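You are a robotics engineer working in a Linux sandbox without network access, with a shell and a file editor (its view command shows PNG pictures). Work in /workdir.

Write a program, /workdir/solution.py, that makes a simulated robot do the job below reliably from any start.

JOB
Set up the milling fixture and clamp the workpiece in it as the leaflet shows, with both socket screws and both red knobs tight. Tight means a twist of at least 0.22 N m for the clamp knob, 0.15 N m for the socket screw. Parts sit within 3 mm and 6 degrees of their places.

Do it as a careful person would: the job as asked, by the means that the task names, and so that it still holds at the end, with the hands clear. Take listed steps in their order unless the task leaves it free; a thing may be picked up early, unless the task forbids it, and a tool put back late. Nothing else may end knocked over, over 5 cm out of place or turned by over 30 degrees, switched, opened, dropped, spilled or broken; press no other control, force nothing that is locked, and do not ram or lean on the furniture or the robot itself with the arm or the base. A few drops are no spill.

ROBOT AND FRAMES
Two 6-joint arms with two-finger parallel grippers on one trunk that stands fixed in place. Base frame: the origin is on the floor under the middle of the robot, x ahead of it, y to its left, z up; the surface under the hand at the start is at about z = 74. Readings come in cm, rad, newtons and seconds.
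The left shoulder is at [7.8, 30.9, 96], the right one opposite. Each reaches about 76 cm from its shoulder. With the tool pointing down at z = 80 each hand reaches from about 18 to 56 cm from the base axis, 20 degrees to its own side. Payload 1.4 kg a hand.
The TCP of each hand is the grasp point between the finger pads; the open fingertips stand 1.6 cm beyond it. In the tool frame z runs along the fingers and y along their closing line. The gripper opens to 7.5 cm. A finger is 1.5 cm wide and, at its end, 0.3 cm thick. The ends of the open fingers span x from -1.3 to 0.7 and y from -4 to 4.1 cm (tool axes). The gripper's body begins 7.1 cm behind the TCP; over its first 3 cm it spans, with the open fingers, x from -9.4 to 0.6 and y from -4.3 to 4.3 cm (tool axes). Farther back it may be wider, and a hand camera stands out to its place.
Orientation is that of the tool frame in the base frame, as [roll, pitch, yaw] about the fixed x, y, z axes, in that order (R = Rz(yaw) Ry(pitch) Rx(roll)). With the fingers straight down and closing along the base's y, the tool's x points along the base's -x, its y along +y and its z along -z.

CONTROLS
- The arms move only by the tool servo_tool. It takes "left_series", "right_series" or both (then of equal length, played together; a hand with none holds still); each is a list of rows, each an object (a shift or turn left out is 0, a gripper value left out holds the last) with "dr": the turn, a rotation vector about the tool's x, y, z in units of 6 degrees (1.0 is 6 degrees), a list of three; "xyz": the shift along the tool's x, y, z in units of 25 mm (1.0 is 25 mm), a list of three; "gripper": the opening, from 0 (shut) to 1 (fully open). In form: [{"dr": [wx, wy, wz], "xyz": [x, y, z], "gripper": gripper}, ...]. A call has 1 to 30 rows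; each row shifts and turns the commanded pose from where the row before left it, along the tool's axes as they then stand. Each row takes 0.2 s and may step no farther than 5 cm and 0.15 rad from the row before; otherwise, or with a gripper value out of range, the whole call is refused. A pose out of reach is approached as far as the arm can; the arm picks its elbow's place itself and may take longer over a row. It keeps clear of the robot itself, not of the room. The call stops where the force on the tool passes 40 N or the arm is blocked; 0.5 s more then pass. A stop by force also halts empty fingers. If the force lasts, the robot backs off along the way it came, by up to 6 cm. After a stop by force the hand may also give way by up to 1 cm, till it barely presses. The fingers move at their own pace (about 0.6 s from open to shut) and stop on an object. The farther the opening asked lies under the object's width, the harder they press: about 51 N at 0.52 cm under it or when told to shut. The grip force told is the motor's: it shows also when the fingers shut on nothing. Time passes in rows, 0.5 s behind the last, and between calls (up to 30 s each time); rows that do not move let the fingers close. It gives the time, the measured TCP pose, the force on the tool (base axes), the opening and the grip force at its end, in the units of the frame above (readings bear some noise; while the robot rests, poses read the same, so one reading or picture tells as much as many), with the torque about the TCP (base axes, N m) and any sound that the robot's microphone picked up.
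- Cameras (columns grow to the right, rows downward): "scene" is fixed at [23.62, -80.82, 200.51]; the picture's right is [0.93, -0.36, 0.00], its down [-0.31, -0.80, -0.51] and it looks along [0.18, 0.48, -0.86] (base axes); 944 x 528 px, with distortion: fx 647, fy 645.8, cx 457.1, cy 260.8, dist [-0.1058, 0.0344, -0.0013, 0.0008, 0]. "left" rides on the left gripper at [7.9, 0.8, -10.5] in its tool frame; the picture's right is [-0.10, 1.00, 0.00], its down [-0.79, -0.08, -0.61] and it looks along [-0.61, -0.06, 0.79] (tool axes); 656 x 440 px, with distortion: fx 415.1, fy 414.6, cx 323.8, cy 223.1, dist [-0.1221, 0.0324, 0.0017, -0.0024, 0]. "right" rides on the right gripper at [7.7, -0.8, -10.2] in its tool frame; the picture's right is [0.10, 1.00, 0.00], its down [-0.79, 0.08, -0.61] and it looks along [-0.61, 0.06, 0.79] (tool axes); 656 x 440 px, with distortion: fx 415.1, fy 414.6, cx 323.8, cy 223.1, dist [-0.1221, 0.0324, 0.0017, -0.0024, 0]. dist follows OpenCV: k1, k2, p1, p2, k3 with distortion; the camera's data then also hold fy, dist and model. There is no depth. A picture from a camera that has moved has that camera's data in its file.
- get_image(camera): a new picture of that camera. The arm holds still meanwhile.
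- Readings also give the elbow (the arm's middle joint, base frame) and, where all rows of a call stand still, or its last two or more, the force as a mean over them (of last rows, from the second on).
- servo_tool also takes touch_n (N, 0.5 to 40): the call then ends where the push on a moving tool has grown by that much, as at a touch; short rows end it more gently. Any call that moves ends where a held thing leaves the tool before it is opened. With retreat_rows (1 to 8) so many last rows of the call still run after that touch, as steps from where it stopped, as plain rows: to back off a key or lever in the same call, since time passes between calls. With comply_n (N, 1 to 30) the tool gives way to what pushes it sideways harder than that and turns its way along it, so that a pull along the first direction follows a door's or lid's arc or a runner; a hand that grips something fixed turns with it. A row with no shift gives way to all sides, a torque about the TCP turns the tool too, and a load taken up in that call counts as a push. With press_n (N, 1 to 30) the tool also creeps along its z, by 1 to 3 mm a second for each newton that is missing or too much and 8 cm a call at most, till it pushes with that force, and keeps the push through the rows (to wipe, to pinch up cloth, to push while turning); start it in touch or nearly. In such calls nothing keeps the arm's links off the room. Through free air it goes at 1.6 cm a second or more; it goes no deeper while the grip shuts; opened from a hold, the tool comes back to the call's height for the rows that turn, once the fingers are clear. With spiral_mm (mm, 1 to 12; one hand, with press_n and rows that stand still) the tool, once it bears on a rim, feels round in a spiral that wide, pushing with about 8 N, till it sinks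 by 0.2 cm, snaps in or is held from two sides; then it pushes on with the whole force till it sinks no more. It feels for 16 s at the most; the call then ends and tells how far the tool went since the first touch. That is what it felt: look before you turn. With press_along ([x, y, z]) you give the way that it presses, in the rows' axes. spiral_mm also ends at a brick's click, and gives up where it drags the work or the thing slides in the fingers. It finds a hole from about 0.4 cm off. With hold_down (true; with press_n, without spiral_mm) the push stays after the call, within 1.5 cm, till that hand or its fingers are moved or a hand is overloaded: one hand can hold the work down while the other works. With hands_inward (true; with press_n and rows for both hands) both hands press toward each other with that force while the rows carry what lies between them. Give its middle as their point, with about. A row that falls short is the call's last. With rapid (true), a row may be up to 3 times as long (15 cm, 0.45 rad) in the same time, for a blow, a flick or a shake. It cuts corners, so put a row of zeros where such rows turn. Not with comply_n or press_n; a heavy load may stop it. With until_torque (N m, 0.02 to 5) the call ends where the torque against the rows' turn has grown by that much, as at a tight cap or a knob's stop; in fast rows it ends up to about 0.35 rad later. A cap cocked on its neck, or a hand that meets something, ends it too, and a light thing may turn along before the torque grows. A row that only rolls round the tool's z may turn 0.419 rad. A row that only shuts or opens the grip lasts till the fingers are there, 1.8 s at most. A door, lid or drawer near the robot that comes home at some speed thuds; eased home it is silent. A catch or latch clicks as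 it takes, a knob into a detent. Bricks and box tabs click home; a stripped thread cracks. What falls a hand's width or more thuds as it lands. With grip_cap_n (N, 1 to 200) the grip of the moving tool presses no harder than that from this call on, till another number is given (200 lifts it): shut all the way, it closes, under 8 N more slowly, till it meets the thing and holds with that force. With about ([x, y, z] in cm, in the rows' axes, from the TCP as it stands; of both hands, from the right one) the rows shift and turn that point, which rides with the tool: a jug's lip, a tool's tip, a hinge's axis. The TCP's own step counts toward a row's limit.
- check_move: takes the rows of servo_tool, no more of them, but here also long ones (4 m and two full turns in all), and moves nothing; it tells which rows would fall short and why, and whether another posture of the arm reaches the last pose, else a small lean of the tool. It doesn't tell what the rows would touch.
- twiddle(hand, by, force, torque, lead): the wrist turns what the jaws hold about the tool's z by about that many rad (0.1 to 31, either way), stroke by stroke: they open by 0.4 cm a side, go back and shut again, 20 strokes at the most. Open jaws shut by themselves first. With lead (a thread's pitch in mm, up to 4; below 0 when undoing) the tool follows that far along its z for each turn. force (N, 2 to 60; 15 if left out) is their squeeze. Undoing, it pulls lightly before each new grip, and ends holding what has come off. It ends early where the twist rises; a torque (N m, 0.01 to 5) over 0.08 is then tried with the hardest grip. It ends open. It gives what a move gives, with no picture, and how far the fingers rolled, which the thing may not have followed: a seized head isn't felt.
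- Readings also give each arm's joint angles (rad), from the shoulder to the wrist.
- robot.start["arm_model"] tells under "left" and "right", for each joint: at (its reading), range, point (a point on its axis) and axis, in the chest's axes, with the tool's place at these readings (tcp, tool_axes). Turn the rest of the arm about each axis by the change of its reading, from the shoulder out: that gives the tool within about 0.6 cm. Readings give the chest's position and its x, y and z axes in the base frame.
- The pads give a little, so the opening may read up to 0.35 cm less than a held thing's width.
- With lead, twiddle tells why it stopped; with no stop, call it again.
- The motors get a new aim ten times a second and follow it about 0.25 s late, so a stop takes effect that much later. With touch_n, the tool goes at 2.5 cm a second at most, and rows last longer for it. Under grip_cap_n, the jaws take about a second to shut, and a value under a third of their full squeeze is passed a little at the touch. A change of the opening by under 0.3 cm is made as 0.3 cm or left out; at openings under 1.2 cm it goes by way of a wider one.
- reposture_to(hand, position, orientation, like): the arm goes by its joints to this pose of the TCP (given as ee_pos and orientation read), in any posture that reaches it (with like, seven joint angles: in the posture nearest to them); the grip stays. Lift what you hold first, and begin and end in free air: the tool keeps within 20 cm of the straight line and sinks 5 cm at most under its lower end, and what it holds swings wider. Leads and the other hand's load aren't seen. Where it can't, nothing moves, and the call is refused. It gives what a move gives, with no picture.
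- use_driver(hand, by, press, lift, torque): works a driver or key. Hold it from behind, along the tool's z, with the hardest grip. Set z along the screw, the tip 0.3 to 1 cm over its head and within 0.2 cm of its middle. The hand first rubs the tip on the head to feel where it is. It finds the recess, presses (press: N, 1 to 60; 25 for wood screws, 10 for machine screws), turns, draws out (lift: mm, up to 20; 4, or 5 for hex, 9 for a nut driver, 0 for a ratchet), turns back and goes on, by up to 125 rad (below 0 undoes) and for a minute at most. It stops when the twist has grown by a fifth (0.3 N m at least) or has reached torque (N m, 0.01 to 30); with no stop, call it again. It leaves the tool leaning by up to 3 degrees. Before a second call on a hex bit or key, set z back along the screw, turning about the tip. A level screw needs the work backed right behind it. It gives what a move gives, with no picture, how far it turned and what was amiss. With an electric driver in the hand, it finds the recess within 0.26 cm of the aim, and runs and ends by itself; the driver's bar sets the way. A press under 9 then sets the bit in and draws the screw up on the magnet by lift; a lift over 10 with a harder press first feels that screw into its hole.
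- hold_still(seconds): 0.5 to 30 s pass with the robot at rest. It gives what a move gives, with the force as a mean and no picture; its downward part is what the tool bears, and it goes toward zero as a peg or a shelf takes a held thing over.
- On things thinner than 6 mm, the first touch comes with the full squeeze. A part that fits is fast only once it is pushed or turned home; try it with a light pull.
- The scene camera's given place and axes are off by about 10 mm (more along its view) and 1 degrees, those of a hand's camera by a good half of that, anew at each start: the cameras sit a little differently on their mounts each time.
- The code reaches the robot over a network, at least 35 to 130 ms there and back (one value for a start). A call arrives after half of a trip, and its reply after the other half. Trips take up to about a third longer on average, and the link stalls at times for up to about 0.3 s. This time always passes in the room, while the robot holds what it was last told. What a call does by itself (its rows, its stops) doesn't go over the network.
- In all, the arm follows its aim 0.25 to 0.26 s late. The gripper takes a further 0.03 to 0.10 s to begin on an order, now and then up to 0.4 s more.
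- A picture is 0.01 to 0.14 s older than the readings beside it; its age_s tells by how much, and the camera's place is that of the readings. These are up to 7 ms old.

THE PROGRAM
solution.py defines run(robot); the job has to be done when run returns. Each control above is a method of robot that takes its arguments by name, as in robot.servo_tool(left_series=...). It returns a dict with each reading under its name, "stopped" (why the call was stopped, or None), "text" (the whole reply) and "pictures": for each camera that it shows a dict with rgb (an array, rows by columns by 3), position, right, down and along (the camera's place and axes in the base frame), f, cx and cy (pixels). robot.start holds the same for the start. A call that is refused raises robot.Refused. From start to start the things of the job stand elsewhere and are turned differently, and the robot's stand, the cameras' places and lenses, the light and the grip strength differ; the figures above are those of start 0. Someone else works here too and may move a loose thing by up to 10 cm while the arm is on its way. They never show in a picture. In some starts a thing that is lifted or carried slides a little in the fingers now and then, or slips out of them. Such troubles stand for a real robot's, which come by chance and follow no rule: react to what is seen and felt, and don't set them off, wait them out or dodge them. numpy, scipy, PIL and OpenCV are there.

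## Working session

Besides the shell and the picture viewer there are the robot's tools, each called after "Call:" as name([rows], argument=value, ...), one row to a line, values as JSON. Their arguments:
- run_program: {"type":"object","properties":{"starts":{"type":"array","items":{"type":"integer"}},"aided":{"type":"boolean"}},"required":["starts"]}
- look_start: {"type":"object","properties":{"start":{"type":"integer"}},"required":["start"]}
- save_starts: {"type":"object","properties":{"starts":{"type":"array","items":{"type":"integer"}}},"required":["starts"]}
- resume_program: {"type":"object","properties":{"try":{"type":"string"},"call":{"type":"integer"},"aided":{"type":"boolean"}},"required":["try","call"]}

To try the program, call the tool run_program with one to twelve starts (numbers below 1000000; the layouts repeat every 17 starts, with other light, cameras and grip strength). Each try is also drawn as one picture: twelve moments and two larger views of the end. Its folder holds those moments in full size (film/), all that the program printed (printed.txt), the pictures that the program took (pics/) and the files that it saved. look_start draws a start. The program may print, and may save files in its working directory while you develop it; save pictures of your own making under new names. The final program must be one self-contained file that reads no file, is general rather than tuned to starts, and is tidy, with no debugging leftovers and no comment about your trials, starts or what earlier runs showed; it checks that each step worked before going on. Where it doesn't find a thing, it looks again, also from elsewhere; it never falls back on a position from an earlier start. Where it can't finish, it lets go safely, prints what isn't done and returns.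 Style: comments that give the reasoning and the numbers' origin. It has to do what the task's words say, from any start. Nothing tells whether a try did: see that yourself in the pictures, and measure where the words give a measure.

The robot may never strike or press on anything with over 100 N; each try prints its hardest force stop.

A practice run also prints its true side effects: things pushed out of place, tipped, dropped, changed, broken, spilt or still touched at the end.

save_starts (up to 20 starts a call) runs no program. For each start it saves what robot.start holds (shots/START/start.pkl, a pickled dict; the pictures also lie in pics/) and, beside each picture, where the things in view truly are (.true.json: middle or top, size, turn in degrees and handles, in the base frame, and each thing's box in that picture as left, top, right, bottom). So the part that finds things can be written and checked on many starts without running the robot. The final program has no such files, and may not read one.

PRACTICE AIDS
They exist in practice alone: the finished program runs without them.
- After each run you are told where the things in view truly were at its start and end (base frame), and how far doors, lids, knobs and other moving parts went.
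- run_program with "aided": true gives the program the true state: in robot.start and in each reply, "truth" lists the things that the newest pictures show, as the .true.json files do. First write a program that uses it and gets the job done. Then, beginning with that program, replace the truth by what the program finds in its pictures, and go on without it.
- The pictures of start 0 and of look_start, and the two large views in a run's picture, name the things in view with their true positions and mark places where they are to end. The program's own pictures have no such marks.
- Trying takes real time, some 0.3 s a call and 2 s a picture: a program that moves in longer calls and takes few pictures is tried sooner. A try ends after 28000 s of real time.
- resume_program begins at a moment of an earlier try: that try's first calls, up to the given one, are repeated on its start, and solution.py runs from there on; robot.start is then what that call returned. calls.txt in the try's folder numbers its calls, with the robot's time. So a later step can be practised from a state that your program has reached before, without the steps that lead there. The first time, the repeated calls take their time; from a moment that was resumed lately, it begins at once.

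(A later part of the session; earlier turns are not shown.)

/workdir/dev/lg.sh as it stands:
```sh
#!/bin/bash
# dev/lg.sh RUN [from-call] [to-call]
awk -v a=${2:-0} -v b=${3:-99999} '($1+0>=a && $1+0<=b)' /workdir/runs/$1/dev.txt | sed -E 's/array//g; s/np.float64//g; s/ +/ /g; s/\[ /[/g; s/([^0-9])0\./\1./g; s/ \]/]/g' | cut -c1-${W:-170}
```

```bash
cd /workdir && W=150 dev/lg.sh 044_start77 | cut -c1-150
```

```text
 394 675 == ck 394 setting block
 399 690 sight socket screw left fetch lean 35 q [.77 .71 .58] off [-.01 .02 .22] ERR[-.01 .02 .22] y74 t0 #1
 407 704 grip miss [.13 -.08 .02] opening 1.16
 411 710 unscrewed [True True True False False False] 2.66
 416 722 hand .00 [. . .] reg 0 .00 [-.01 .01 .] at ERR[-.65 -.07 .05] y-76 t78 #2
 419 726 laid [-.06 .26 .05 .01 -. .]
 429 743 sight setting block left cost 4.1 r0 lean 35 q [.84 .79 .46] off [-.01 -.02 .] ERR[.05 -.05 .] y104 t0 #3
 443 763 grip miss [.24 -.05 .25] opening 2.35
 449 771 hand .94 [-.05 -.04 -.62] reg 148 .67 [-.53 .19 .04] at [-.94 .36 .17] ERR[-.02 -.13 -.03] y90 t1 #4
 455 778 poise 6 [-. -.02] [-.8 -1.1 -.] 1.54
 457 780 hand .81 [.01 -.05 -.52] reg 171 .68 [-.47 .18 -.] at [.65 -.18 1.42] ERR[.01 -.06 .02] y90 t3 #5
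 473 799 poise 15 [.21 .06] [-.1 -.5 .3] 1.77
 475 801 hand .95 [-.01 .02 -.21] reg 73 .33 [-.67 .05 -.07] at [-.58 -.01 .27] ERR[.03 -.31 -.03] y90 t1 #6
 489 818 poise 14 [.09 .05] [-.3 .1 -.] .14
 490 820 probe [.04 -. -.07] [-2.4 .7 6.7]
 492 821 hand .90 [. -.02 -.3] reg 0 .00 [-.67 .05 -.07] at ERR[.22 -.42 -.1] y90 t0 #7
 494 823 hand .92 [-. . -.01] reg 50 .22 [-.67 .05 -.07] at [.12 .06 -.1] ERR[.22 -.43 -.1] y90 t0 #8
 494 823 square [.13 .31 .] .33
 509 842 hand .92 [-.05 .08 -.1] reg 35 .16 [-.67 .05 -.07] at [.42 -.19 -.03] ERR[.72 -.38 -.03] y90 t1 #9
 509 842 square [.43 -.12 .] .06
 511 845 STOPPED stopped in row 1 (left hand): the arm was blocked (hand on something outside); the commanded pose is now the measured one
 511 845 TROUBLE the hand met something on its way
 518 859 hand .71 [-.03 .09 .47] reg 0 .00 [-.02 . -.] at ERR[-.38 -.36 .12] y-90 t3 #10
 520 863 laid [.1 .16 .24 -.01 -.01 .01]
 530 877 sight setting block left cost 2.4 r0 lean 23 q [.85 .85 .34] off [-.02 -.08 -.1] ERR[-.53 -.31 -.1] y-90 t0 #11
 538 889 grip miss [-.11 .13 .19] opening 2.35
 544 901 hand .80 [.08 -.22 1.8] reg 119 .89 [-.37 .19 .1] at [-.3 .26 1.52] ERR[-.01 -.02 .12] y-90 t0 #12
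 557 917 poise 13 [-.04 -.03] [.2 .7 .1] .81
 558 919 probe [.14 -.39 .16] [-4.2 2.2 1.8]
 559 920 down [1.38 -.7 .19] [-.3 1.1 4.3]
 561 922 hand .74 [-.01 .02 .19] reg 0 .00 [-.37 .19 .1] at ERR[.54 -.26 .11] y-90 t3 #13
 563 924 hand .79 [-.01 .01 -.01] reg 7 .08 [-.37 .19 .1] at [1.37 -.8 .19] ERR[.54 -.27 .09] y-90 t3 #14
 563 924 square [1.39 -.74 .] -.11
 581 945 hand .62 [. .08 .4] reg 95 .87 [-.65 .33 .05] at [-.24 -.13 .14] ERR[.05 -.02 -.16] y-90 t1 #15
 581 945 square [-.24 -.09 .] .09
 589 954 hand .63 [.1 -.11 .09] reg 88 .85 [-.58 .41 .04] at [-.24 -.12 -.06] ERR[.06 -.01 -.16] y-90 t2 #16
 589 954 square [-.24 -.14 .] .23
 599 968 check .93 [.1 -.58] -.77 ERR[-. -.08 .] y-91 t0 #17
 602 972 check .89 [.09 -.55] -1.02 ERR[-.01 -.05 .] y-91 t0 #18
 606 978 check .88 [.06 -.56] -.82 ERR[-.04 -.06 .] y-91 t0 #19
 611 986 sight setting block left cost 4.7 r0 lean 23 q [.82 .78 .55] off [.03 .05 -.1] ERR[-.01 -.01 -.1] y-91 t0 #20
 622 1003 grip miss [-.11 .37 .34] opening 2.35
 628 1011 hand .81 [-.01 .01 -2.46] reg 129 .91 [-.48 .24 .1] at [-.35 .13 .89] ERR[-.04 -.01 -.01] y-89 t0 #21
 644 1030 poise 15 [-.07 .05] [-.2 .2 .] 1.80
 646 1032 hand .87 [-. . -.15] reg 134 .94 [-.3 .23 .08] at [1.1 -.26 1.62] ERR[.06 .05 -.08] y-90 t5 #22
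 656 1044 poise 10 [-.07 -.01] [.6 -.6 -.2] .30
 658 1046 hand .77 [. .02 .49] reg 127 .98 [-.27 .25 -.] at [.03 -.11 .13] ERR[.01 -.02 -.07] y-90 t3 #23
 668 1058 poise 10 [-.03 -.] [.5 -.2 .1] 1.26
 669 1060 probe [.35 -.19 .56] [-2.2 1.1 -.4]
 670 1063 probe [.09 -.09 -.07] [2.2 .3 2.1]
 672 1064 hand .79 [-.02 -.02 -1.6] reg 0 .00 [-.27 .25 -.] at ERR[.16 .14 -.14] y-90 t2 #24
 674 1066 hand .73 [-.02 .01 -.52] reg 113 .92 [-.36 .18 .08] at [-.03 -.2 .04] ERR[.07 .06 -.06] y-90 t2 #25
 674 1066 square [-.02 -.2 .] .22
 688 1083 hand .86 [.04 -.05 .15] reg 123 .95 [-.27 .26 .13] at [.06 -.07 .18] ERR[.05 .04 -.02] y-90 t4 #26
 688 1083 square [.06 -.05 .] .21
 695 1093 check .87 [.13 .03] .82 ERR[.03 .03 .] y-89 t0 #27
 695 1093 == ck 695 socket screw
 701 1106 sight socket screw left cost 5.4 r0 lean 33 q [.78 .77 .26] off [.04 .03 .01] ERR[-.61 -.01 .11] y-76 t81 #28
 708 1116 grip miss [.19 .06 .04] opening 1.05
 714 1128 hand .00 [. . .] reg 47 .77 [-.15 .09 .06] at [-.34 .19 1.67] ERR[-.02 .27 .27] y61 t4 #29
 719 1134 poise 5 [.05 .02] [-.6 -.8 -.] 1.68
 721 1136 hand .00 [. . .] reg 60 .85 [-.09 .18 -.] at [.77 .01 1.7] ERR[.01 .33 .3] y60 t6 #30
 729 1145 poise 8 [-.06 .01] [-1.5 .1 -.1] 1.92
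 730 1148 probe [.12 .02 1.77] [-4.3 .1 3.1] S[.1 -.3 1.6]t6 B[.1 . -.]y1t0
 731 1150 again [.1 -.03 1.77] [-2.9 .4 2.9] S[.1 -.4 1.6]t7 B[-1.2 -1. -.]y-20t0
 735 1154 hand .00 [. . .] reg 7 .11 [-.09 .18 -.] at [. .14 1.61] ERR[.03 .37 .21] y61 t7 #31
 740 1160 poise 5 [-.02 .02] [.1 .1 .2] 1.53
 741 1163 probe [.22 -.04 1.66] [-3.1 1.1 2.9] S[.2 -.4 1.6]t6 B[-1.3 -1.1 -.]y-19t0
 742 1165 again [.2 -.09 1.64] [-1.9 .5 4.5] S[.2 -.5 1.6]t6 B[-1.3 -1.1 -.]y-19t0
 745 1168 hand .00 [. . .] reg 6 .12 [-.09 .18 -.] at [.47 -.11 2.18] ERR[.04 .39 .18] y61 t6 #32
 752 1176 poise 7 [.01 .01] [-.4 -1.4 .2] 2.10
 753 1179 probe [.04 .28 1.59] [-3.2 -.2 1.4] S[.1 -.2 1.6]t7 B[-1.3 -1.1 -.]y-19t0
 754 1181 again [.14 .24 1.54] [-3.4 .3 1.8] S[.2 -.2 1.6]t7 B[-1.3 -1.1 -.]y-19t0
 758 1185 hand .00 [. . .] reg 2 .04 [-.09 .18 -.] at [-.06 .39 1.62] ERR[-.08 .41 .22] y62 t7 #33
 762 1190 poise 4 [-. .01] [-.5 .1 .] 2.09
 764 1192 hand .00 [. . .] reg 1 .02 [-.09 .18 -.] at [.84 -.38 2.11] ERR[-.02 .34 .11] y62 t7 #34
 767 1195 poise 3 [.02 -.03] [-.5 .1 -.1] 2.06
 768 1198 probe [.23 -.36 1.63] [-.1 1.2 1.8] S[.2 -.8 1.6]t7 B[-1.3 -1.2 -.]y-19t0
 769 1200 again [.2 -.52 1.61] [-2.2 1.1 3.4] S[.2 -.9 1.6]t7 B[-1.4 -1.3 -.]y-19t0
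 772 1203 hand .00 [. . .] reg 1 .03 [-.09 .18 -.] at [.29 -.81 2.03] ERR[.1 .43 .13] y62 t8 #35
 777 1209 poise 5 [.02 -.01] [.2 -.2 -.] 1.39
 779 1211 hand .00 [. . .] reg 5 .07 [-.09 .18 -.] at [.51 .35 1.43] ERR[-.04 .35 .13] y62 t6 #36
 782 1215 poise 3 [.02 -.02] [.4 .1 .1] 1.42
 783 1217 probe [-.02 .37 1.57] [-1.1 1.5 2.2] S[-. -.1 1.6]t6 B[-1.4 -1.3 -.]y-19t0
 784 1219 again [-.1 .21 1.59] [-.6 1.1 3.1] S[-.1 -.2 1.6]t7 B[-1.4 -1.5 -.]y-19t0
 786 1221 TROUBLE the socket screw won't go in
 791 1232 hand .00 [. . .] reg 0 .00 [-.01 .02 -.] at ERR[-.43 -.14 .29] y-4 t74 #37
 793 1236 laid [.14 .14 .35 . -.01 .]
 801 1249 block .78 [-1.47 -1.49] 1.00 ERR[-.06 .01 .05] y-109 t0 #38
 801 1249 TROUBLE the setting block doesn't stay in its place
 801 1249 == ck 801 setting block
 806 1258 sight setting block left cost 3.5 r0 lean 30 q [.83 .77 .51] off [-.04 .02 .07] ERR[-.08 .04 .07] y-109 t0 #39
 812 1269 grip miss [-.19 -.09 -.16] opening 5.92
 818 1277 hand .96 [-.1 -.03 -.82] reg 125 .76 [.06 -.04 .13] at [-.47 .35 .63] ERR[.03 -.05 .03] y-90 t1 #40
 820 1280 poise 2 [.04 .01] [-.3 -.1 .1] .98
 822 1281 hand .99 [.02 -.03 .11] reg 105 .64 [-. -.07 .1] at [.23 -.21 .83] ERR[.01 .01 .03] y-90 t1 #41
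 827 1288 poise 5 [-.01 -.01] [-.5 -.2 .1] .59
 828 1290 probe [-.01 -.05 .07] [-4. 1.8 2.1]
 830 1291 hand .84 [.01 -.02 -.05] reg 0 .00 [-. -.07 .1] at ERR[-.06 -.09 .01] y-90 t1 #42
 832 1293 hand .83 [. -.01 .02] reg 115 .72 [.03 . .12] at [-.02 -.02 .12] ERR[-.03 -.01 .02] y-90 t1 #43
 832 1293 square [.21 -.03 .] -.06
 839 1302 hand .93 [.1 -.17 -.12] reg 123 .74 [.03 -.03 .14] at [-.21 -.17 .13] ERR[-. -.05 .03] y-90 t2 #44
 839 1302 square [.04 -.18 .] -.45
 847 1312 hand .95 [.13 -.21 -.07] reg 123 .74 [. -.02 .12] at [-.25 -.1 .12] ERR[.06 -.08 .02] y-90 t2 #45
 847 1312 square [-.02 -.11 .] -.26
 865 1336 check .94 [-.33 .] -.46 ERR[-.03 . .] y-90 t0 #46
 869 1345 check .89 [-.31 -.01] -.30 ERR[-.01 -.01 .] y-90 t0 #47
 872 1351 check .88 [-.33 -.01] -.39 ERR[-.03 -.01 .] y-90 t0 #48
 878 1366 sight setting block left cost 3.6 r0 lean 23 q [.82 .77 .57] off [. .08 -.05] ERR[-.03 .07 -.05] y-90 t0 #49
 884 1375 grip miss [-.03 .38 .21] opening 2.35
 890 1383 hand .81 [.09 -.12 1.42] reg 128 .90 [-.55 .23 -.01] at [-.31 .08 1.75] ERR[-.01 -. .14] y-90 t0 #50
 895 1390 poise 5 [-.02 .02] [.4 -.1 .] .46
 896 1392 probe [.21 -.37 .11] [1.2 1.1 4.4]
 898 1393 hand .70 [. .02 .34] reg 0 .00 [-.55 .23 -.01] at ERR[.22 -.25 .02] y-90 t1 #51
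 900 1395 hand .67 [. -. .02] reg 92 .87 [-.72 .46 .03] at [.06 -.24 .17] ERR[.05 -.03 .07] y-90 t1 #52
 900 1395 square [.07 -.19 .] -.07
 920 1419 hand .68 [.13 -.13 1.02] reg 8 .07 [-.72 .46 .03] at [-.11 -.25 .17] ERR[.3 -.14 .17] y-90 t0 #53
 920 1419 square [-.1 -.2 .] .04
 941 1445 hand .84 [.12 -.14 .2] reg 9 .08 [-.72 .46 .03] at [1.36 -.73 1.79] ERR[.3 -.12 .19] y-89 t5 #54
 941 1445 square [1.55 -.14 .] .10
 964 1475 check .90 [-.74 -.52] -4.79 ERR[-.04 -.02 .] y-95 t0 #55
 967 1480 check .94 [-.73 -.53] -4.89 ERR[-.03 -.03 .] y-95 t0 #56
 970 1484 check .92 [-.74 -.54] -5.06 ERR[-.04 -.04 .] y-95 t0 #57
 975 1492 sight setting block left cost 5.0 r0 lean 30 q [.89 .83 .54] off [-.06 -.02 .08] ERR[-.1 -.05 .08] y-95 t0 #58
 980 1501 grip miss [.32 .08 .27] opening 5.92
 986 1509 hand .98 [-.04 .02 -.66] reg 124 .74 [.01 .03 .11] at [-.06 .17 1.19] ERR[.03 -.02 .09] y-90 t0 #59
 989 1513 poise 3 [-. -.04] [-.3 -.3 -.] 1.49
 990 1515 probe [-.22 -.01 .1] [-1.3 1.2 1.9]
 992 1517 hand .75 [-.06 .07 -.24] reg 0 .00 [.01 .03 .11] at ERR[.07 -.06 .03] y-90 t0 #60
 994 1518 hand .79 [. -. .02] reg 128 .72 [-. .05 .12] at [-.13 -.04 .04] ERR[.06 -.03 .04] y-90 t0 #61
 994 1518 square [-.06 -.04 .] -.29
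1001 1529 check .94 [-.2 -.04] .10 ERR[-. -.04 .] y-90 t0 #62
1001 1529 == ck 1001 socket screw
1007 1540 sight socket screw left cost 6.6 r0 lean 33 q [.76 .76 .29] off [-.16 -.12 .01] ERR[-.51 -.29 .11] y-2 t81 #63
1014 1550 grip miss [.07 .05 .18] opening 1.16
1020 1562 hand .00 [. . .] reg 53 .79 [-.06 .12 .07] at [-.98 .11 1.19] ERR[-.05 .09 .29] y74 t1 #64
1025 1568 poise 5 [-.01 .02] [.1 -.8 .3] 1.13
1027 1570 hand .00 [. . .] reg 62 .95 [-.08 .16 -.03] at [.14 -.08 1.04] ERR[-.01 .02 .24] y74 t2 #65
1027 1570 poise 0 [-.01 .01] [.1 -.8 -.] 1.04
1028 1572 probe [-.24 -.01 1.1] [-2.9 .5 .4] S[-.2 -.1 .9]t1 B[-.2 . -.]y0t0
1030 1575 stair 1 [-.15 -.15 .97] [-1. .3 .4] S[-.2 -.2 .8]t1 B[-.2 -.1 -.]y-1t0
1032 1578 stair 1 [-.24 -.01 .5] [-1.4 -.3 .3] S[-.2 -.1 .3]t1 B[-.2 -.1 -.]y-1t0
1034 1580 hand .00 [. . .] reg 192 .85 [-.05 .2 .01] at [-.23 -.04 -1.04] ERR[-.05 .04 .26] y74 t1 #66
1038 1585 stair 3 [.23 -.06 .56] [-2.7 -.4 .3] S[.2 -.2 .3]t2 B[-. -.1 -.]y-4t0
1040 1586 hand .00 [. . .] reg 201 .90 [-.01 .24 .03] at [.23 -.13 -1.03] ERR[-.02 .05 .26] y75 t2 #67
1042 1589 stair 1 [.14 .12 .45] [-3.2 .3 .1] S[.1 . .2]t1 B[.1 .1 -.]y0t0
1044 1590 hand .00 [. . .] reg 186 .85 [.06 .31 -.02] at [.15 -.01 -1.12] ERR[.01 -.05 .27] y73 t1 #68
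1049 1597 let go S[-. . -.1]t0 B[.1 .1 -.]y0t0
1051 1598 check .73 [.01 .] .00 ERR[.01 . -.] y74 t0 #69
1054 1604 block .93 [-. .08] 1.00 ERR[-.11 -.02 .14] y-90 t0 #70
1054 1604 == ck 1054 socket screw
1062 1637 sight socket screw right cost 19.4 r1 lean 39 q [.69 .69 .27] off [-.21 -.1 .04] ERR[6.58 -10.41 -2.76] y74 t0 #71
1068 1647 grip miss [.05 . .06] opening 1.05
1073 1656 hand .00 [. . .] reg 0 .00 [.02 .01 .03] at ERR[-16.9 -7.43 -1.83] y74 t0 #72
1075 1660 laid [-.1 .05 .09 -. . .]
1089 1689 sight socket screw left cost 6.3 r0 lean 39 q [.77 .77 .45] off [.51 -.06 .1] ERR[-16.19 -7.42 -2.69] y74 t0 #73
1095 1698 grip miss [-.14 .03 .07] opening 1.16
1101 1710 hand .82 [.05 -.07 3.01] reg 117 .91 [.11 -.06 .05] at [-.17 .23 1.72] ERR[-.08 -3.42 3.42] y74 t0 #74
1105 1716 poise 4 [.01 -.] [.6 -. .1] 1.82
1107 1717 hand .81 [-.01 -. .22] reg 103 .91 [.1 -.13 -.03] at [.61 -.26 1.73] ERR[.59 -3.85 3.43] y74 t0 #75
1115 1727 poise 8 [-.07 .01] [.9 .4 .1] 1.75
1116 1730 probe [.01 -.09 1.35] [-.4 -.2 2.1] S[-. 3.6 -.1]t0 B[-. .1 -.]y0t0
1120 1735 stair 3 [-.01 .15 .71] [-1.4 .3 1.6] S[-. 3.6 -.1]t0 B[-.1 .2 -.]y-3t0
1122 1738 stair 1 [-.03 .05 .16] [-.4 -.2 .9] S[-. 3.6 -.1]t0 B[-. .2 -.]y-2t0
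1124 1739 hand .00 [. . .] reg 166 .79 [.06 . .11] at [-.08 .16 -1.37] ERR[-.07 -3.46 .33] y74 t0 #76
1127 1743 stair 2 [.02 -.08 .44] [.4 .3 -.9] S[-. 3.6 -.1]t0 B[-. .1 -.]y-2t0
1129 1744 hand .00 [. . .] reg 168 .81 [.06 .02 .08] at [.01 -.08 -1.26] ERR[.02 -3.69 .44] y74 t0 #77
1134 1751 let go S[-. 3.6 -.1]t0 B[-. .1 -.]y-1t0
1136 1752 check .67 [-. -.01] .00 ERR[-. -3.61 -.] y74 t0 #78
1139 1758 block .87 [-.03 .15] 1.00 ERR[-.02 .04 .06] y-91 t0 #79
1139 1758 == ck 1139 catch
1139 1758 sweep socket screw left 114 lean 42
1161 1791 pull .00 .11 [3.7 -2.6 -3.5] True
1163 1795 stroke .2 o 1.19 [-.]
1167 1800 == ck 1167 end
99999 CPU 78 rss 361 LOG:11/175 checkpoint:0/7 sources:3/108 fetch:4/98 landings:5/10 route:9/42 send:4/527 register:8/66 recognise:8/27 fit_in_hand:4
```

```bash
cd /workdir && wc -l dev/src/* && cat dev/src/80_hands.py
```

```text
   111 dev/src/00_head.py
    99 dev/src/10_chain.py
   257 dev/src/20_arm.py
   176 dev/src/30_view.py
   245 dev/src/40_shapes.py
   146 dev/src/50_calib.py
   238 dev/src/55_fit.py
   136 dev/src/60_find.py
    77 dev/src/70_plan.py
   133 dev/src/72_grips.py
   233 dev/src/75_cell.py
   299 dev/src/78_moves.py
   380 dev/src/80_hands.py
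   123 dev/src/85_turn.py
   181 dev/src/90_job.py
  2834 total
# --------------------------------------------------------------------------- taking and placing parts

def nearest_twin(shape, T, like):
    """Of the poses that look like T, the one that is turned least from `like`."""
    if shape.folds and not (shape is KNOB and T[2, 3] > 4):     # on its stud a knob may be turned anyhow
        copies = twins(shape, T)
        return copies[(copies[:, :3, :3] * like[:3, :3]).sum((1, 2)).argmax()]
    axis = np.cross(like[:3, 2], T[:3, 2])
    return pose(T[:3, 3], rot(unit(axis) * np.arctan2(norm(axis), like[:3, 2] @ T[:3, 2])) @ like[:3, :3])


def levelled(thing):
    """The thing's pose, turned about its middle into the nearest way in which it can rest."""
    R = thing.T[:3, :3]
    if thing.shape.folds:
        up = max((rest[2] for rest in thing.shape.rests), key=lambda up: up @ R[2])
    else:
        height = min((rest[2, 2] for rest in thing.shape.rests), key=lambda z: abs(z - R[2, 2]))
        up = np.r_[unit(R[2, :2]) * np.sqrt(max(1 - height ** 2, 0)), height]
    axis = np.cross(R @ up, EZ)
    return about(thing.middle, rot(unit(axis) * np.arcsin(min(norm(axis), 1)))) @ thing.T


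def at_height(view, thing, z):
    """A fitted thing's pose, levelled and moved along the line of sight till its underside is at z.

    Under 20 degrees, the line of sight is too flat to go by.
    """
    sight, up = unit(thing.middle - view.camera[:3, 3]), z + thing.shape.middle[2] - thing.middle[2]
    return shifted(levelled(thing), level(sight[:2] * up * sight[2] / max(sight[2] ** 2, .12), up))


def block_hole(block, seat):
    """The block's hole that belongs to a screw's seat, as the block lies."""
    holes = apply(block.T, level(np.array(BLOCK.holes)[:, :2]))
    return holes[norm(holes - seat.T[:3, 3]).argmin(), :2]


def swept(place, tool, angles):
    """A tool pose turned about the upright axis through a place."""
    return np.array([about(place, R) for R in turn(2, angles)]) @ tool


def believable(shape):
    """The least quality of a true fit; bare steel shows poorly."""
    return .33 if shape.colour == "steel" else .45


class Hands(Cell):
    """Takes loose parts and puts them down or into their seats."""

    def __init__(self, robot):
        super().__init__(robot)
        self.marks = list(self.studs)       # the things whose places are exact

    def others(self, thing):
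        return [other for other in self.things if other is not thing]

    def register(self, view, near, guide=None):
        """Mend a view on the fixed things or, if it is given, on a loose guide alone."""
        marks = [guide] if guide else self.marks
        return register(view, marks, [other for other in self.others(self.plate) if other not in marks], near, not guide)

    def sight(self, view, thing):
        """The quality and the best fit of a loose thing in a close view."""
        if self.plate.distance(thing.middle[None])[0] < 5:
            self.register(view, thing.middle)
        others = self.others(thing)
        fits = recognise(view, thing, 2, support(thing.middle, others), others)
        LOG('sight', thing.shape.name, view.arm.side, DEV['plan'], f'lean {np.degrees(np.arccos(-view.tool[2,2])):.0f}', 'q', np.array([f[0] for f in fits[:3]]), 'off', fits[0][1].middle - thing.middle, view=view, things=[fits[0][1]])
        return fits[0]

    def reach_down(self, arm, T):
        """From over a grip's pose, bring the open fingers down round the part."""
        tips = apply(T, [[0, 0, 1.3]])[0]
        now = lambda: apply(arm.tool(), [[0, 0, 1.3]])[0]
        over = shifted(T, EZ * (now()[2] - tips[2] - .4))
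        for _ in range(3):
            if norm(gap(over, arm.tool())[:2]) > .25:
                arm.slide(over)
        arm.slide(shifted(T, .8 * EZ))
        arm.poise(T, tips, .6, .11, .05)
        for _ in range(3):
            if now()[2] > tips[2] + .12:
                arm.lower(now(), tips[2] - .05)

    def find_again(self, move):
        """Look at a move's thing from over its grip; gives the grip's pose, or None if the plan no longer holds."""
        arm, thing, shape = move.arm, move.thing, move.thing.shape
        over = shifted(move.start @ move.grip, hover(shape, thing.T) * EZ)
        self.approach(arm, over)
        quality, seen = self.sight(arm.look(), thing)
        if quality < believable(shape):     # from so near, much of it may be out of the picture
            quality, seen = self.sight(self.close_look(thing.middle, min(shape.radius, 5)), thing)
            if quality < believable(shape):
                self.ghosts.append(thing)
                self.look_for(thing)
                return None
            self.approach(arm, over)
        planned, thing.T = thing.T, levelled(seen)
        start = nearest_twin(shape, thing.T, planned) @ inv(planned) @ move.start
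        off, T = gap(start, move.start), start @ move.grip
        if norm(off[:3]) < 1 and norm(off[3:]) < .2 and arm.slack(arm.angles(T)) > .015:
            return T
        arm.failures.append(move.start @ move.grip)     # so that it isn't always seen from this side
        return None

    def take(self, move):
        """Pick a move's thing up; tells whether the hand has it."""
        arm, shape = move.arm, move.thing.shape
        self.spread(arm, move.width + move.gape)
        if (T := self.find_again(move)) is None:
            return False
        # What is taken by its two ends is met a little lower, lest a finger ride over its shank.
        self.reach_down(arm, shifted(T, -.25 * EZ * (move.width == shape.height)))
        miss = gap(inv(T) @ arm.tool(), np.eye(4))
        arm.grip(0)
        LOG('  grip miss', miss[:3], 'opening', arm.opening)
        askew = not shape.folds and abs(move.start[2, 2]) < .9 and .4 < arm.opening < move.width - .5
        if askew or move.width - .5 < arm.opening < move.width + .45:
            arm.held, arm.width = move.thing, arm.opening if askew else move.width
            arm.grasp = inv(nudged(np.eye(4), miss * [1, 0, 1, 0, 1, 0])) @ inv(move.grip)
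            if self.lift(arm):
                if askew:       # that still serves to bring it to a handier place
                    raise Trouble(f"the {shape.name} is held askew")
                return True
            arm.held = None
        arm.failures.append(T)
        arm.grip(max(arm.opening, move.width) + .5)
        arm.grip(move.width + move.gape)
        self.rise(arm, hover(shape, move.start))
        return False

    def lift(self, arm):
        """Raise the gripped part; tells whether it came. One that a thread has caught is turned back a little."""
        start, axis = arm.tool(), arm.part()[:3, 3]
        is_up = lambda: arm.tool()[2, 3] > start[2, 3] + 1.2 or arm.held.shape not in (SCREW, KNOB)
        self.rise(arm, 3.5)
        if not is_up():
            tools = swept(axis, shifted(start, .8 * EZ), np.linspace(0, .5, 6))
            way = arm.angles(tools)
            free = (arm.slack(way) > .02) & np.isfinite(cramp(arm, tools, hand_balls(arm.width), self.obstacles(arm)))
            arm.follow(way[:max(np.cumprod(free).sum(), 1)])
            self.rise(arm, 3)
            LOG('  unscrewed', free, arm.tool()[2, 3] - start[2, 3])
        if not (up := is_up()):
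            arm.step(np.zeros(6))
        return up

    def shove(self, move):
        """Slide a move's thing over the table, and see where it has got to."""
        arm, thing = move.arm, move.thing
        self.spread(arm, move.width)
        if (T := self.find_again(move)) is None:
            return
        self.slid_from.append(thing.T)
        self.reach_down(arm, shifted(T, .3 * EZ))
        low = shifted(T, -move.press * EZ)
        if move.press:
            arm.lower(arm.tool()[:3, 3], low[2, 3])
        LOG('  pressed', gap(arm.tool(), T)[:3], arm.force)
        arm.goal = arm.angles(low)
        arm.follow(arm.line(shifted(low, move.stroke + unit(move.stroke) * move.press / 2), .5))
        LOG('  slid', move.stroke, gap(arm.tool(), T)[:3], arm.force, 'want', move.end[:2, 3], np.degrees(gap(move.end, move.start)[5]))
        thing.T = move.end
        self.rise(arm, 4)
        quality, seen = self.sight(arm.look(), thing)
        if quality > believable(thing.shape) and thing.shape.radius < 3:
            thing.T = levelled(seen)
        else:
            self.look_for(thing)

    def inspect(self, arm, seat=None, guide=None, least=0.):
        """Look at the part in the hand and, over a seat, at the plate. Tips under `least` rad are passed over."""
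        view, thing = arm.look(), arm.held
        thing.T = view.tool @ arm.grasp
        share, grasp = fit_in_hand(view, thing.shape, arm.grasp, in_front(view, thing, self.things))
        change = gap(grasp, arm.grasp) * [1, 1, 1, 57, 57, 57]
        if share > .4 and norm(gap(grasp, arm.grasp)[3:]) >= least:
            arm.grasp = grasp
        thing.T = view.tool @ arm.grasp
        fit = self.register(view, seat.at(seat.entry)[:3, 3], guide) if seat else (0, 0)
        thing.T = view.tool @ arm.grasp
        LOG(f'  hand {share:.2f}', change[[0, 2, 4]], f'reg {fit[0]} {fit[1]:.2f}', arm.shift, 'at', thing.T[:3, 3] - seat.at(seat.entry)[:3, 3] if seat else '', view=view, things=[thing] + ([guide] if guide else self.marks if seat else []))
        return view

    def let_go(self, arm, height):
        """Open as wide as there is room for, so that the rising fingers don't brush the part."""
        thing, arm.held = arm.held, None
        arm.step(np.zeros(6))
        tool, things = shifted(arm.tool(), .3 * EZ)[None], self.obstacles(arm, [thing])
        gapes = [gape for gape in (2.2, 1.4) if cramp(arm, tool, hand_balls(min(arm.width + gape, FULL_OPENING)), things)[0] < 2]
        arm.grip(arm.width + .3)        # a part that is let go at once, under strain, jumps
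        arm.grip(arm.width + max(gapes, default=LEAVE_GAPE))
        self.rise(arm, height)

    def lay_down(self, move):
        arm, thing = move.arm, move.thing
        self.approach(arm, shifted(move.end @ inv(arm.grasp), 1.3 * EZ))
        self.inspect(arm)
        end = nearest_twin(thing.shape, move.end, thing.T)
        arm.poise(end @ inv(arm.grasp), end[:3, 3], .8, .3, .1)
        arm.lower(arm.part()[:3, 3], end[2, 3] - .4)
        thing.T = arm.part()
        LOG('  laid', gap(thing.T, end))
        thing.T = shifted(levelled(thing), EZ * (end[2, 3] - thing.T[2, 3]))
        self.let_go(arm, hover(thing.shape, thing.T))

    def line_up(self, arm, seat, place, guide):
        """Poise the held part over a place; it is looked at again if it had far to go."""
        # The camera may look along a screw; it then tends to stick out farther than thought, and hovers higher.
        depth, height = (0, 1.5) if seat.shape is SCREW else (.1, .8)
        for _ in range(3):
            self.inspect(arm, seat, guide)
            before = arm.part()
            entry = nearest_twin(seat.shape, pose(level(place, seat.entry - depth), seat.T[:3, :3]), before)
            arm.poise(entry @ inv(arm.grasp), entry[:3, 3], height, yaw=.012 if seat.shape.folds in (1, 2) else .05)
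            LOG('  poise', *DEV['poise'])
            moved = gap(arm.part(), before)
            if norm(moved[:2]) < .8 and norm(moved[3:]) < .07:
                return

    def sink(self, arm, seat):
        """Lower the poised part into its guide; tells whether it is down."""
        height = lambda: arm.part()[2, 3]
        inside = lambda: height() < max(seat.entry - .35, seat.release + .2)
        arm.lower(arm.part()[:3, 3], max(seat.entry - .7, seat.aim))
        # On a rim, the part is rubbed round till it finds its way; so it is where it jams.
        for size in (.03, .045):
            LOG('  probe', arm.part()[:3, 3] - seat.at(seat.entry)[:3, 3], arm.force)
            if inside():
                break
            arm.wiggle(size)
        if not inside():
            return False
        if height() > seat.release + .15:
            arm.slide(shifted(arm.tool(), EZ * (seat.aim - height())), learn=False)
            for size in (.04, .07):
                LOG('  down', arm.part()[:3, 3] - seat.at(seat.release)[:3, 3], arm.force)
                if height() < seat.release + .3:
                    break
                arm.step(np.zeros(6))       # pressed hard, it would not stir
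                arm.wiggle(size)
                arm.slide(shifted(arm.tool(), EZ * (seat.aim - height())), learn=False)
        # A part that slides up between the fingers feels the same as one that goes in.
        self.inspect(arm)
        return (height() < max(seat.entry - min(1, (seat.entry - seat.release) / 2), seat.release + .45)
                and (seat.shape is BLOCK or norm((arm.part() - seat.T)[:2, 3]) < .55))

    def sink_screw(self, arm, seat, place):
        """Let the poised screw down into the block's hole at `place`; tells whether it may drop from there.

        It is never pressed: it would tip in the fingers, and the loose block with it. So it goes
        down by stairs, the wrist taking back the slant of each.
        """
        tip = lambda: arm.part()[:3, 3]

        def stair(place):
            aim = level(place, max(tip()[2] - .25, seat.release))
            arm.poise(shifted(arm.tool(), aim - tip()), aim, 0, .08, .2)
            arm.lower(tip(), max(tip()[2] - .6, seat.release))
            LOG('  stair', DEV['poise'][0], tip() - level(seat.T[:2, 3]), arm.force, BOTH(seat))

        arm.lower(tip(), seat.entry - .5)
        LOG('  probe', tip() - level(seat.T[:2, 3]), arm.force, BOTH(seat))
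        if tip()[2] > seat.entry - .2:      # the shoulder may only have stuck
            arm.lower(tip(), seat.entry - .9)
            LOG('  again', tip() - level(seat.T[:2, 3]), arm.force, BOTH(seat))
        heights = [seat.entry, seat.entry, tip()[2]]
        while seat.release + .3 < heights[-1] < heights[-3] - .2:
            stair(place)
            heights.append(tip()[2])
        if heights[-1] > seat.entry - .55:
            # It stands on the block's top, which tells how far it truly sticks out of the fingers.
            arm.grasp = arm.grasp @ pose(EZ * np.clip(seat.entry - heights[-1], -.5, .5))
            return False
        for _ in range(3):      # deep in the block, it can draw that to its place
            self.inspect(arm, seat, least=.12)      # with the shank hidden, its fit is 4 degrees unsure
            if norm((tip() - seat.T[:3, 3])[:2]) < .17 or tip()[2] > seat.entry - .5:
                break
            stair(seat.T[:2, 3])
        return arm.part()[2, 2] > .97 and tip()[2] < seat.entry - .7

    def square_up(self, arm, seat):
        """Nothing guides the block. But once it stands on the plate, a picture tells its place exactly."""
        for _ in range(3):
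            view, block = self.inspect(arm, seat), arm.held
            block.T = shifted(block.T, (at_height(view, block, 0) - levelled(block))[:3, 3])
            arm.grasp, goal = inv(view.tool) @ block.T, nearest_twin(BLOCK, seat.T, block.T)
            off = gap(block.T, goal)
            LOG('  square', off[:3], np.degrees(off[5]))
            if norm(off[:2]) < .11 and abs(off[5]) < rad(1.7):
                return
            self.rise(arm, 1)
            arm.poise(goal @ inv(arm.grasp), goal[:3, 3], .8, yaw=.012)
            arm.lower(arm.part()[:3, 3], seat.aim)

    def insert(self, move, guide):
        """Bring the held part down into its seat and let it go; a screw goes through the block, its `guide`."""
        arm, thing, seat = move.arm, move.thing, move.seat
        place = block_hole(guide, seat) if guide else seat.T[:2, 3]
        over = seat.entry + (2 if seat.shape is SCREW else 1.4)
        self.approach(arm, shifted(move.end, level(place, over) - move.end[:3, 3]) @ inv(arm.grasp))
        for offset in (0, 0, .25, -.25, .45):       # cm along the line of sight, which the camera judges worst
            aim = place + offset * unit((arm.tool() @ arm.eye)[:2, 3] - place)
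            self.line_up(arm, seat, aim, guide)
            if self.sink_screw(arm, seat, aim) if guide else self.sink(arm, seat):
                break
            self.rise(arm, max(over - .3 - arm.part()[2, 3], .5))
        else:
            raise Trouble(f"the {thing.shape.name} won't go in")
        if seat.shape is BLOCK:
            self.square_up(arm, seat)
        thing.T = nearest_twin(thing.shape, seat.at(seat.start), arm.part())
        self.let_go(arm, seat.entry - seat.release + 2)
        if guide: LOG('  let go', BOTH(seat))

    def put_aside(self, arm):
        """Lay the held part on the table, wherever its grip allows."""
        move = Move(arm.held, arm.part(), arm, inv(arm.grasp), arm.width, None)
        for _, move.end in landings(self, move)[:100:10]:
            try:
                return self.lay_down(move)
            except Dropped:
                raise
            except Trouble:
                if not arm.held:
                    return
        raise Trouble(f"there is nowhere to put the {move.thing.shape.name}")

    def is_seated(self, thing, felt=True):
        """Whether pictures show the thing in its seat: one from where the hand is, in doubt two more.

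        It is fitted at the seat's height, so one that stands too high shows as shifted. A guided
        part is either in its guide or far off; the block has only the pictures to go by. What
        wasn't `felt` to go in is seen aslant only: from above, an empty hole looks much like it.
        """
        shape, others, T, recognised = thing.shape, self.others(thing), thing.T, False
        for elevation in (1.4, 1.3, 1.2) if shape is BLOCK else (None, 1., .7) if felt else (1., .7):
            view = self.close_look(thing.middle, min(shape.radius, 4), elevation) if elevation else self.working.look()
            self.register(view, thing.middle)
            quality, seen = recognise(view, Thing(shape, T), 0, (), others)[0]
            seen.T = at_height(view, seen, T[2, 3])
            off = gap(nearest_twin(shape, seen.T, T), T)
            LOG('  check', quality, off[:2], np.degrees(off[5]), view=view, things=[seen])
            if quality > believable(shape):
                thing.T = seen.T if shape in (BLOCK, STRAP) else T
                if norm(off[:2]) < (.25 if shape is BLOCK else .45) and (abs(off[5]) < rad(3.5) or shape.folds not in (1, 2)):
                    return True
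                thing.T, recognised = seen.T, True
        if recognised or not felt or shape.colour not in ("steel", "black"):
            return False
        # If pictures show it nowhere else either, it is merely hard to see.
        found = [other for other in self.look_for(thing) if other.shape is shape]
        if all(norm(other.middle - thing.middle) < 1.5 for other in found):
            self.things = [other for other in self.things if other not in found] + [thing]
            return True
        return False

    def locate_block(self, block):
        """See where the block lies on the plate, as work on a screw may push it; tells whether it lies there at all."""
        for elevation in (1.4, 1.2):
            view = self.close_look(block.middle, 4, elevation)
            self.register(view, block.middle)
            quality, seen = recognise(view, block, 2, [0], self.others(block))[0]
            LOG('  block', quality, seen.T[:2, 3] - TAPPED_HOLES.mean(0), seen.T[2, 2], view=view, things=[seen])
            if quality > believable(BLOCK) and seen.T[2, 2] > .9:
                block.T = at_height(view, seen, 0)
                return True
        self.look_for(block)
        return False

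    def look_for(self, thing):
        """Forget a thing that isn't where it was, and search as far as it may have been moved or have rolled."""
        self.things.remove(thing)
        known = len(self.things)
        self.search(thing.middle, 12)
        return self.things[known:]
```

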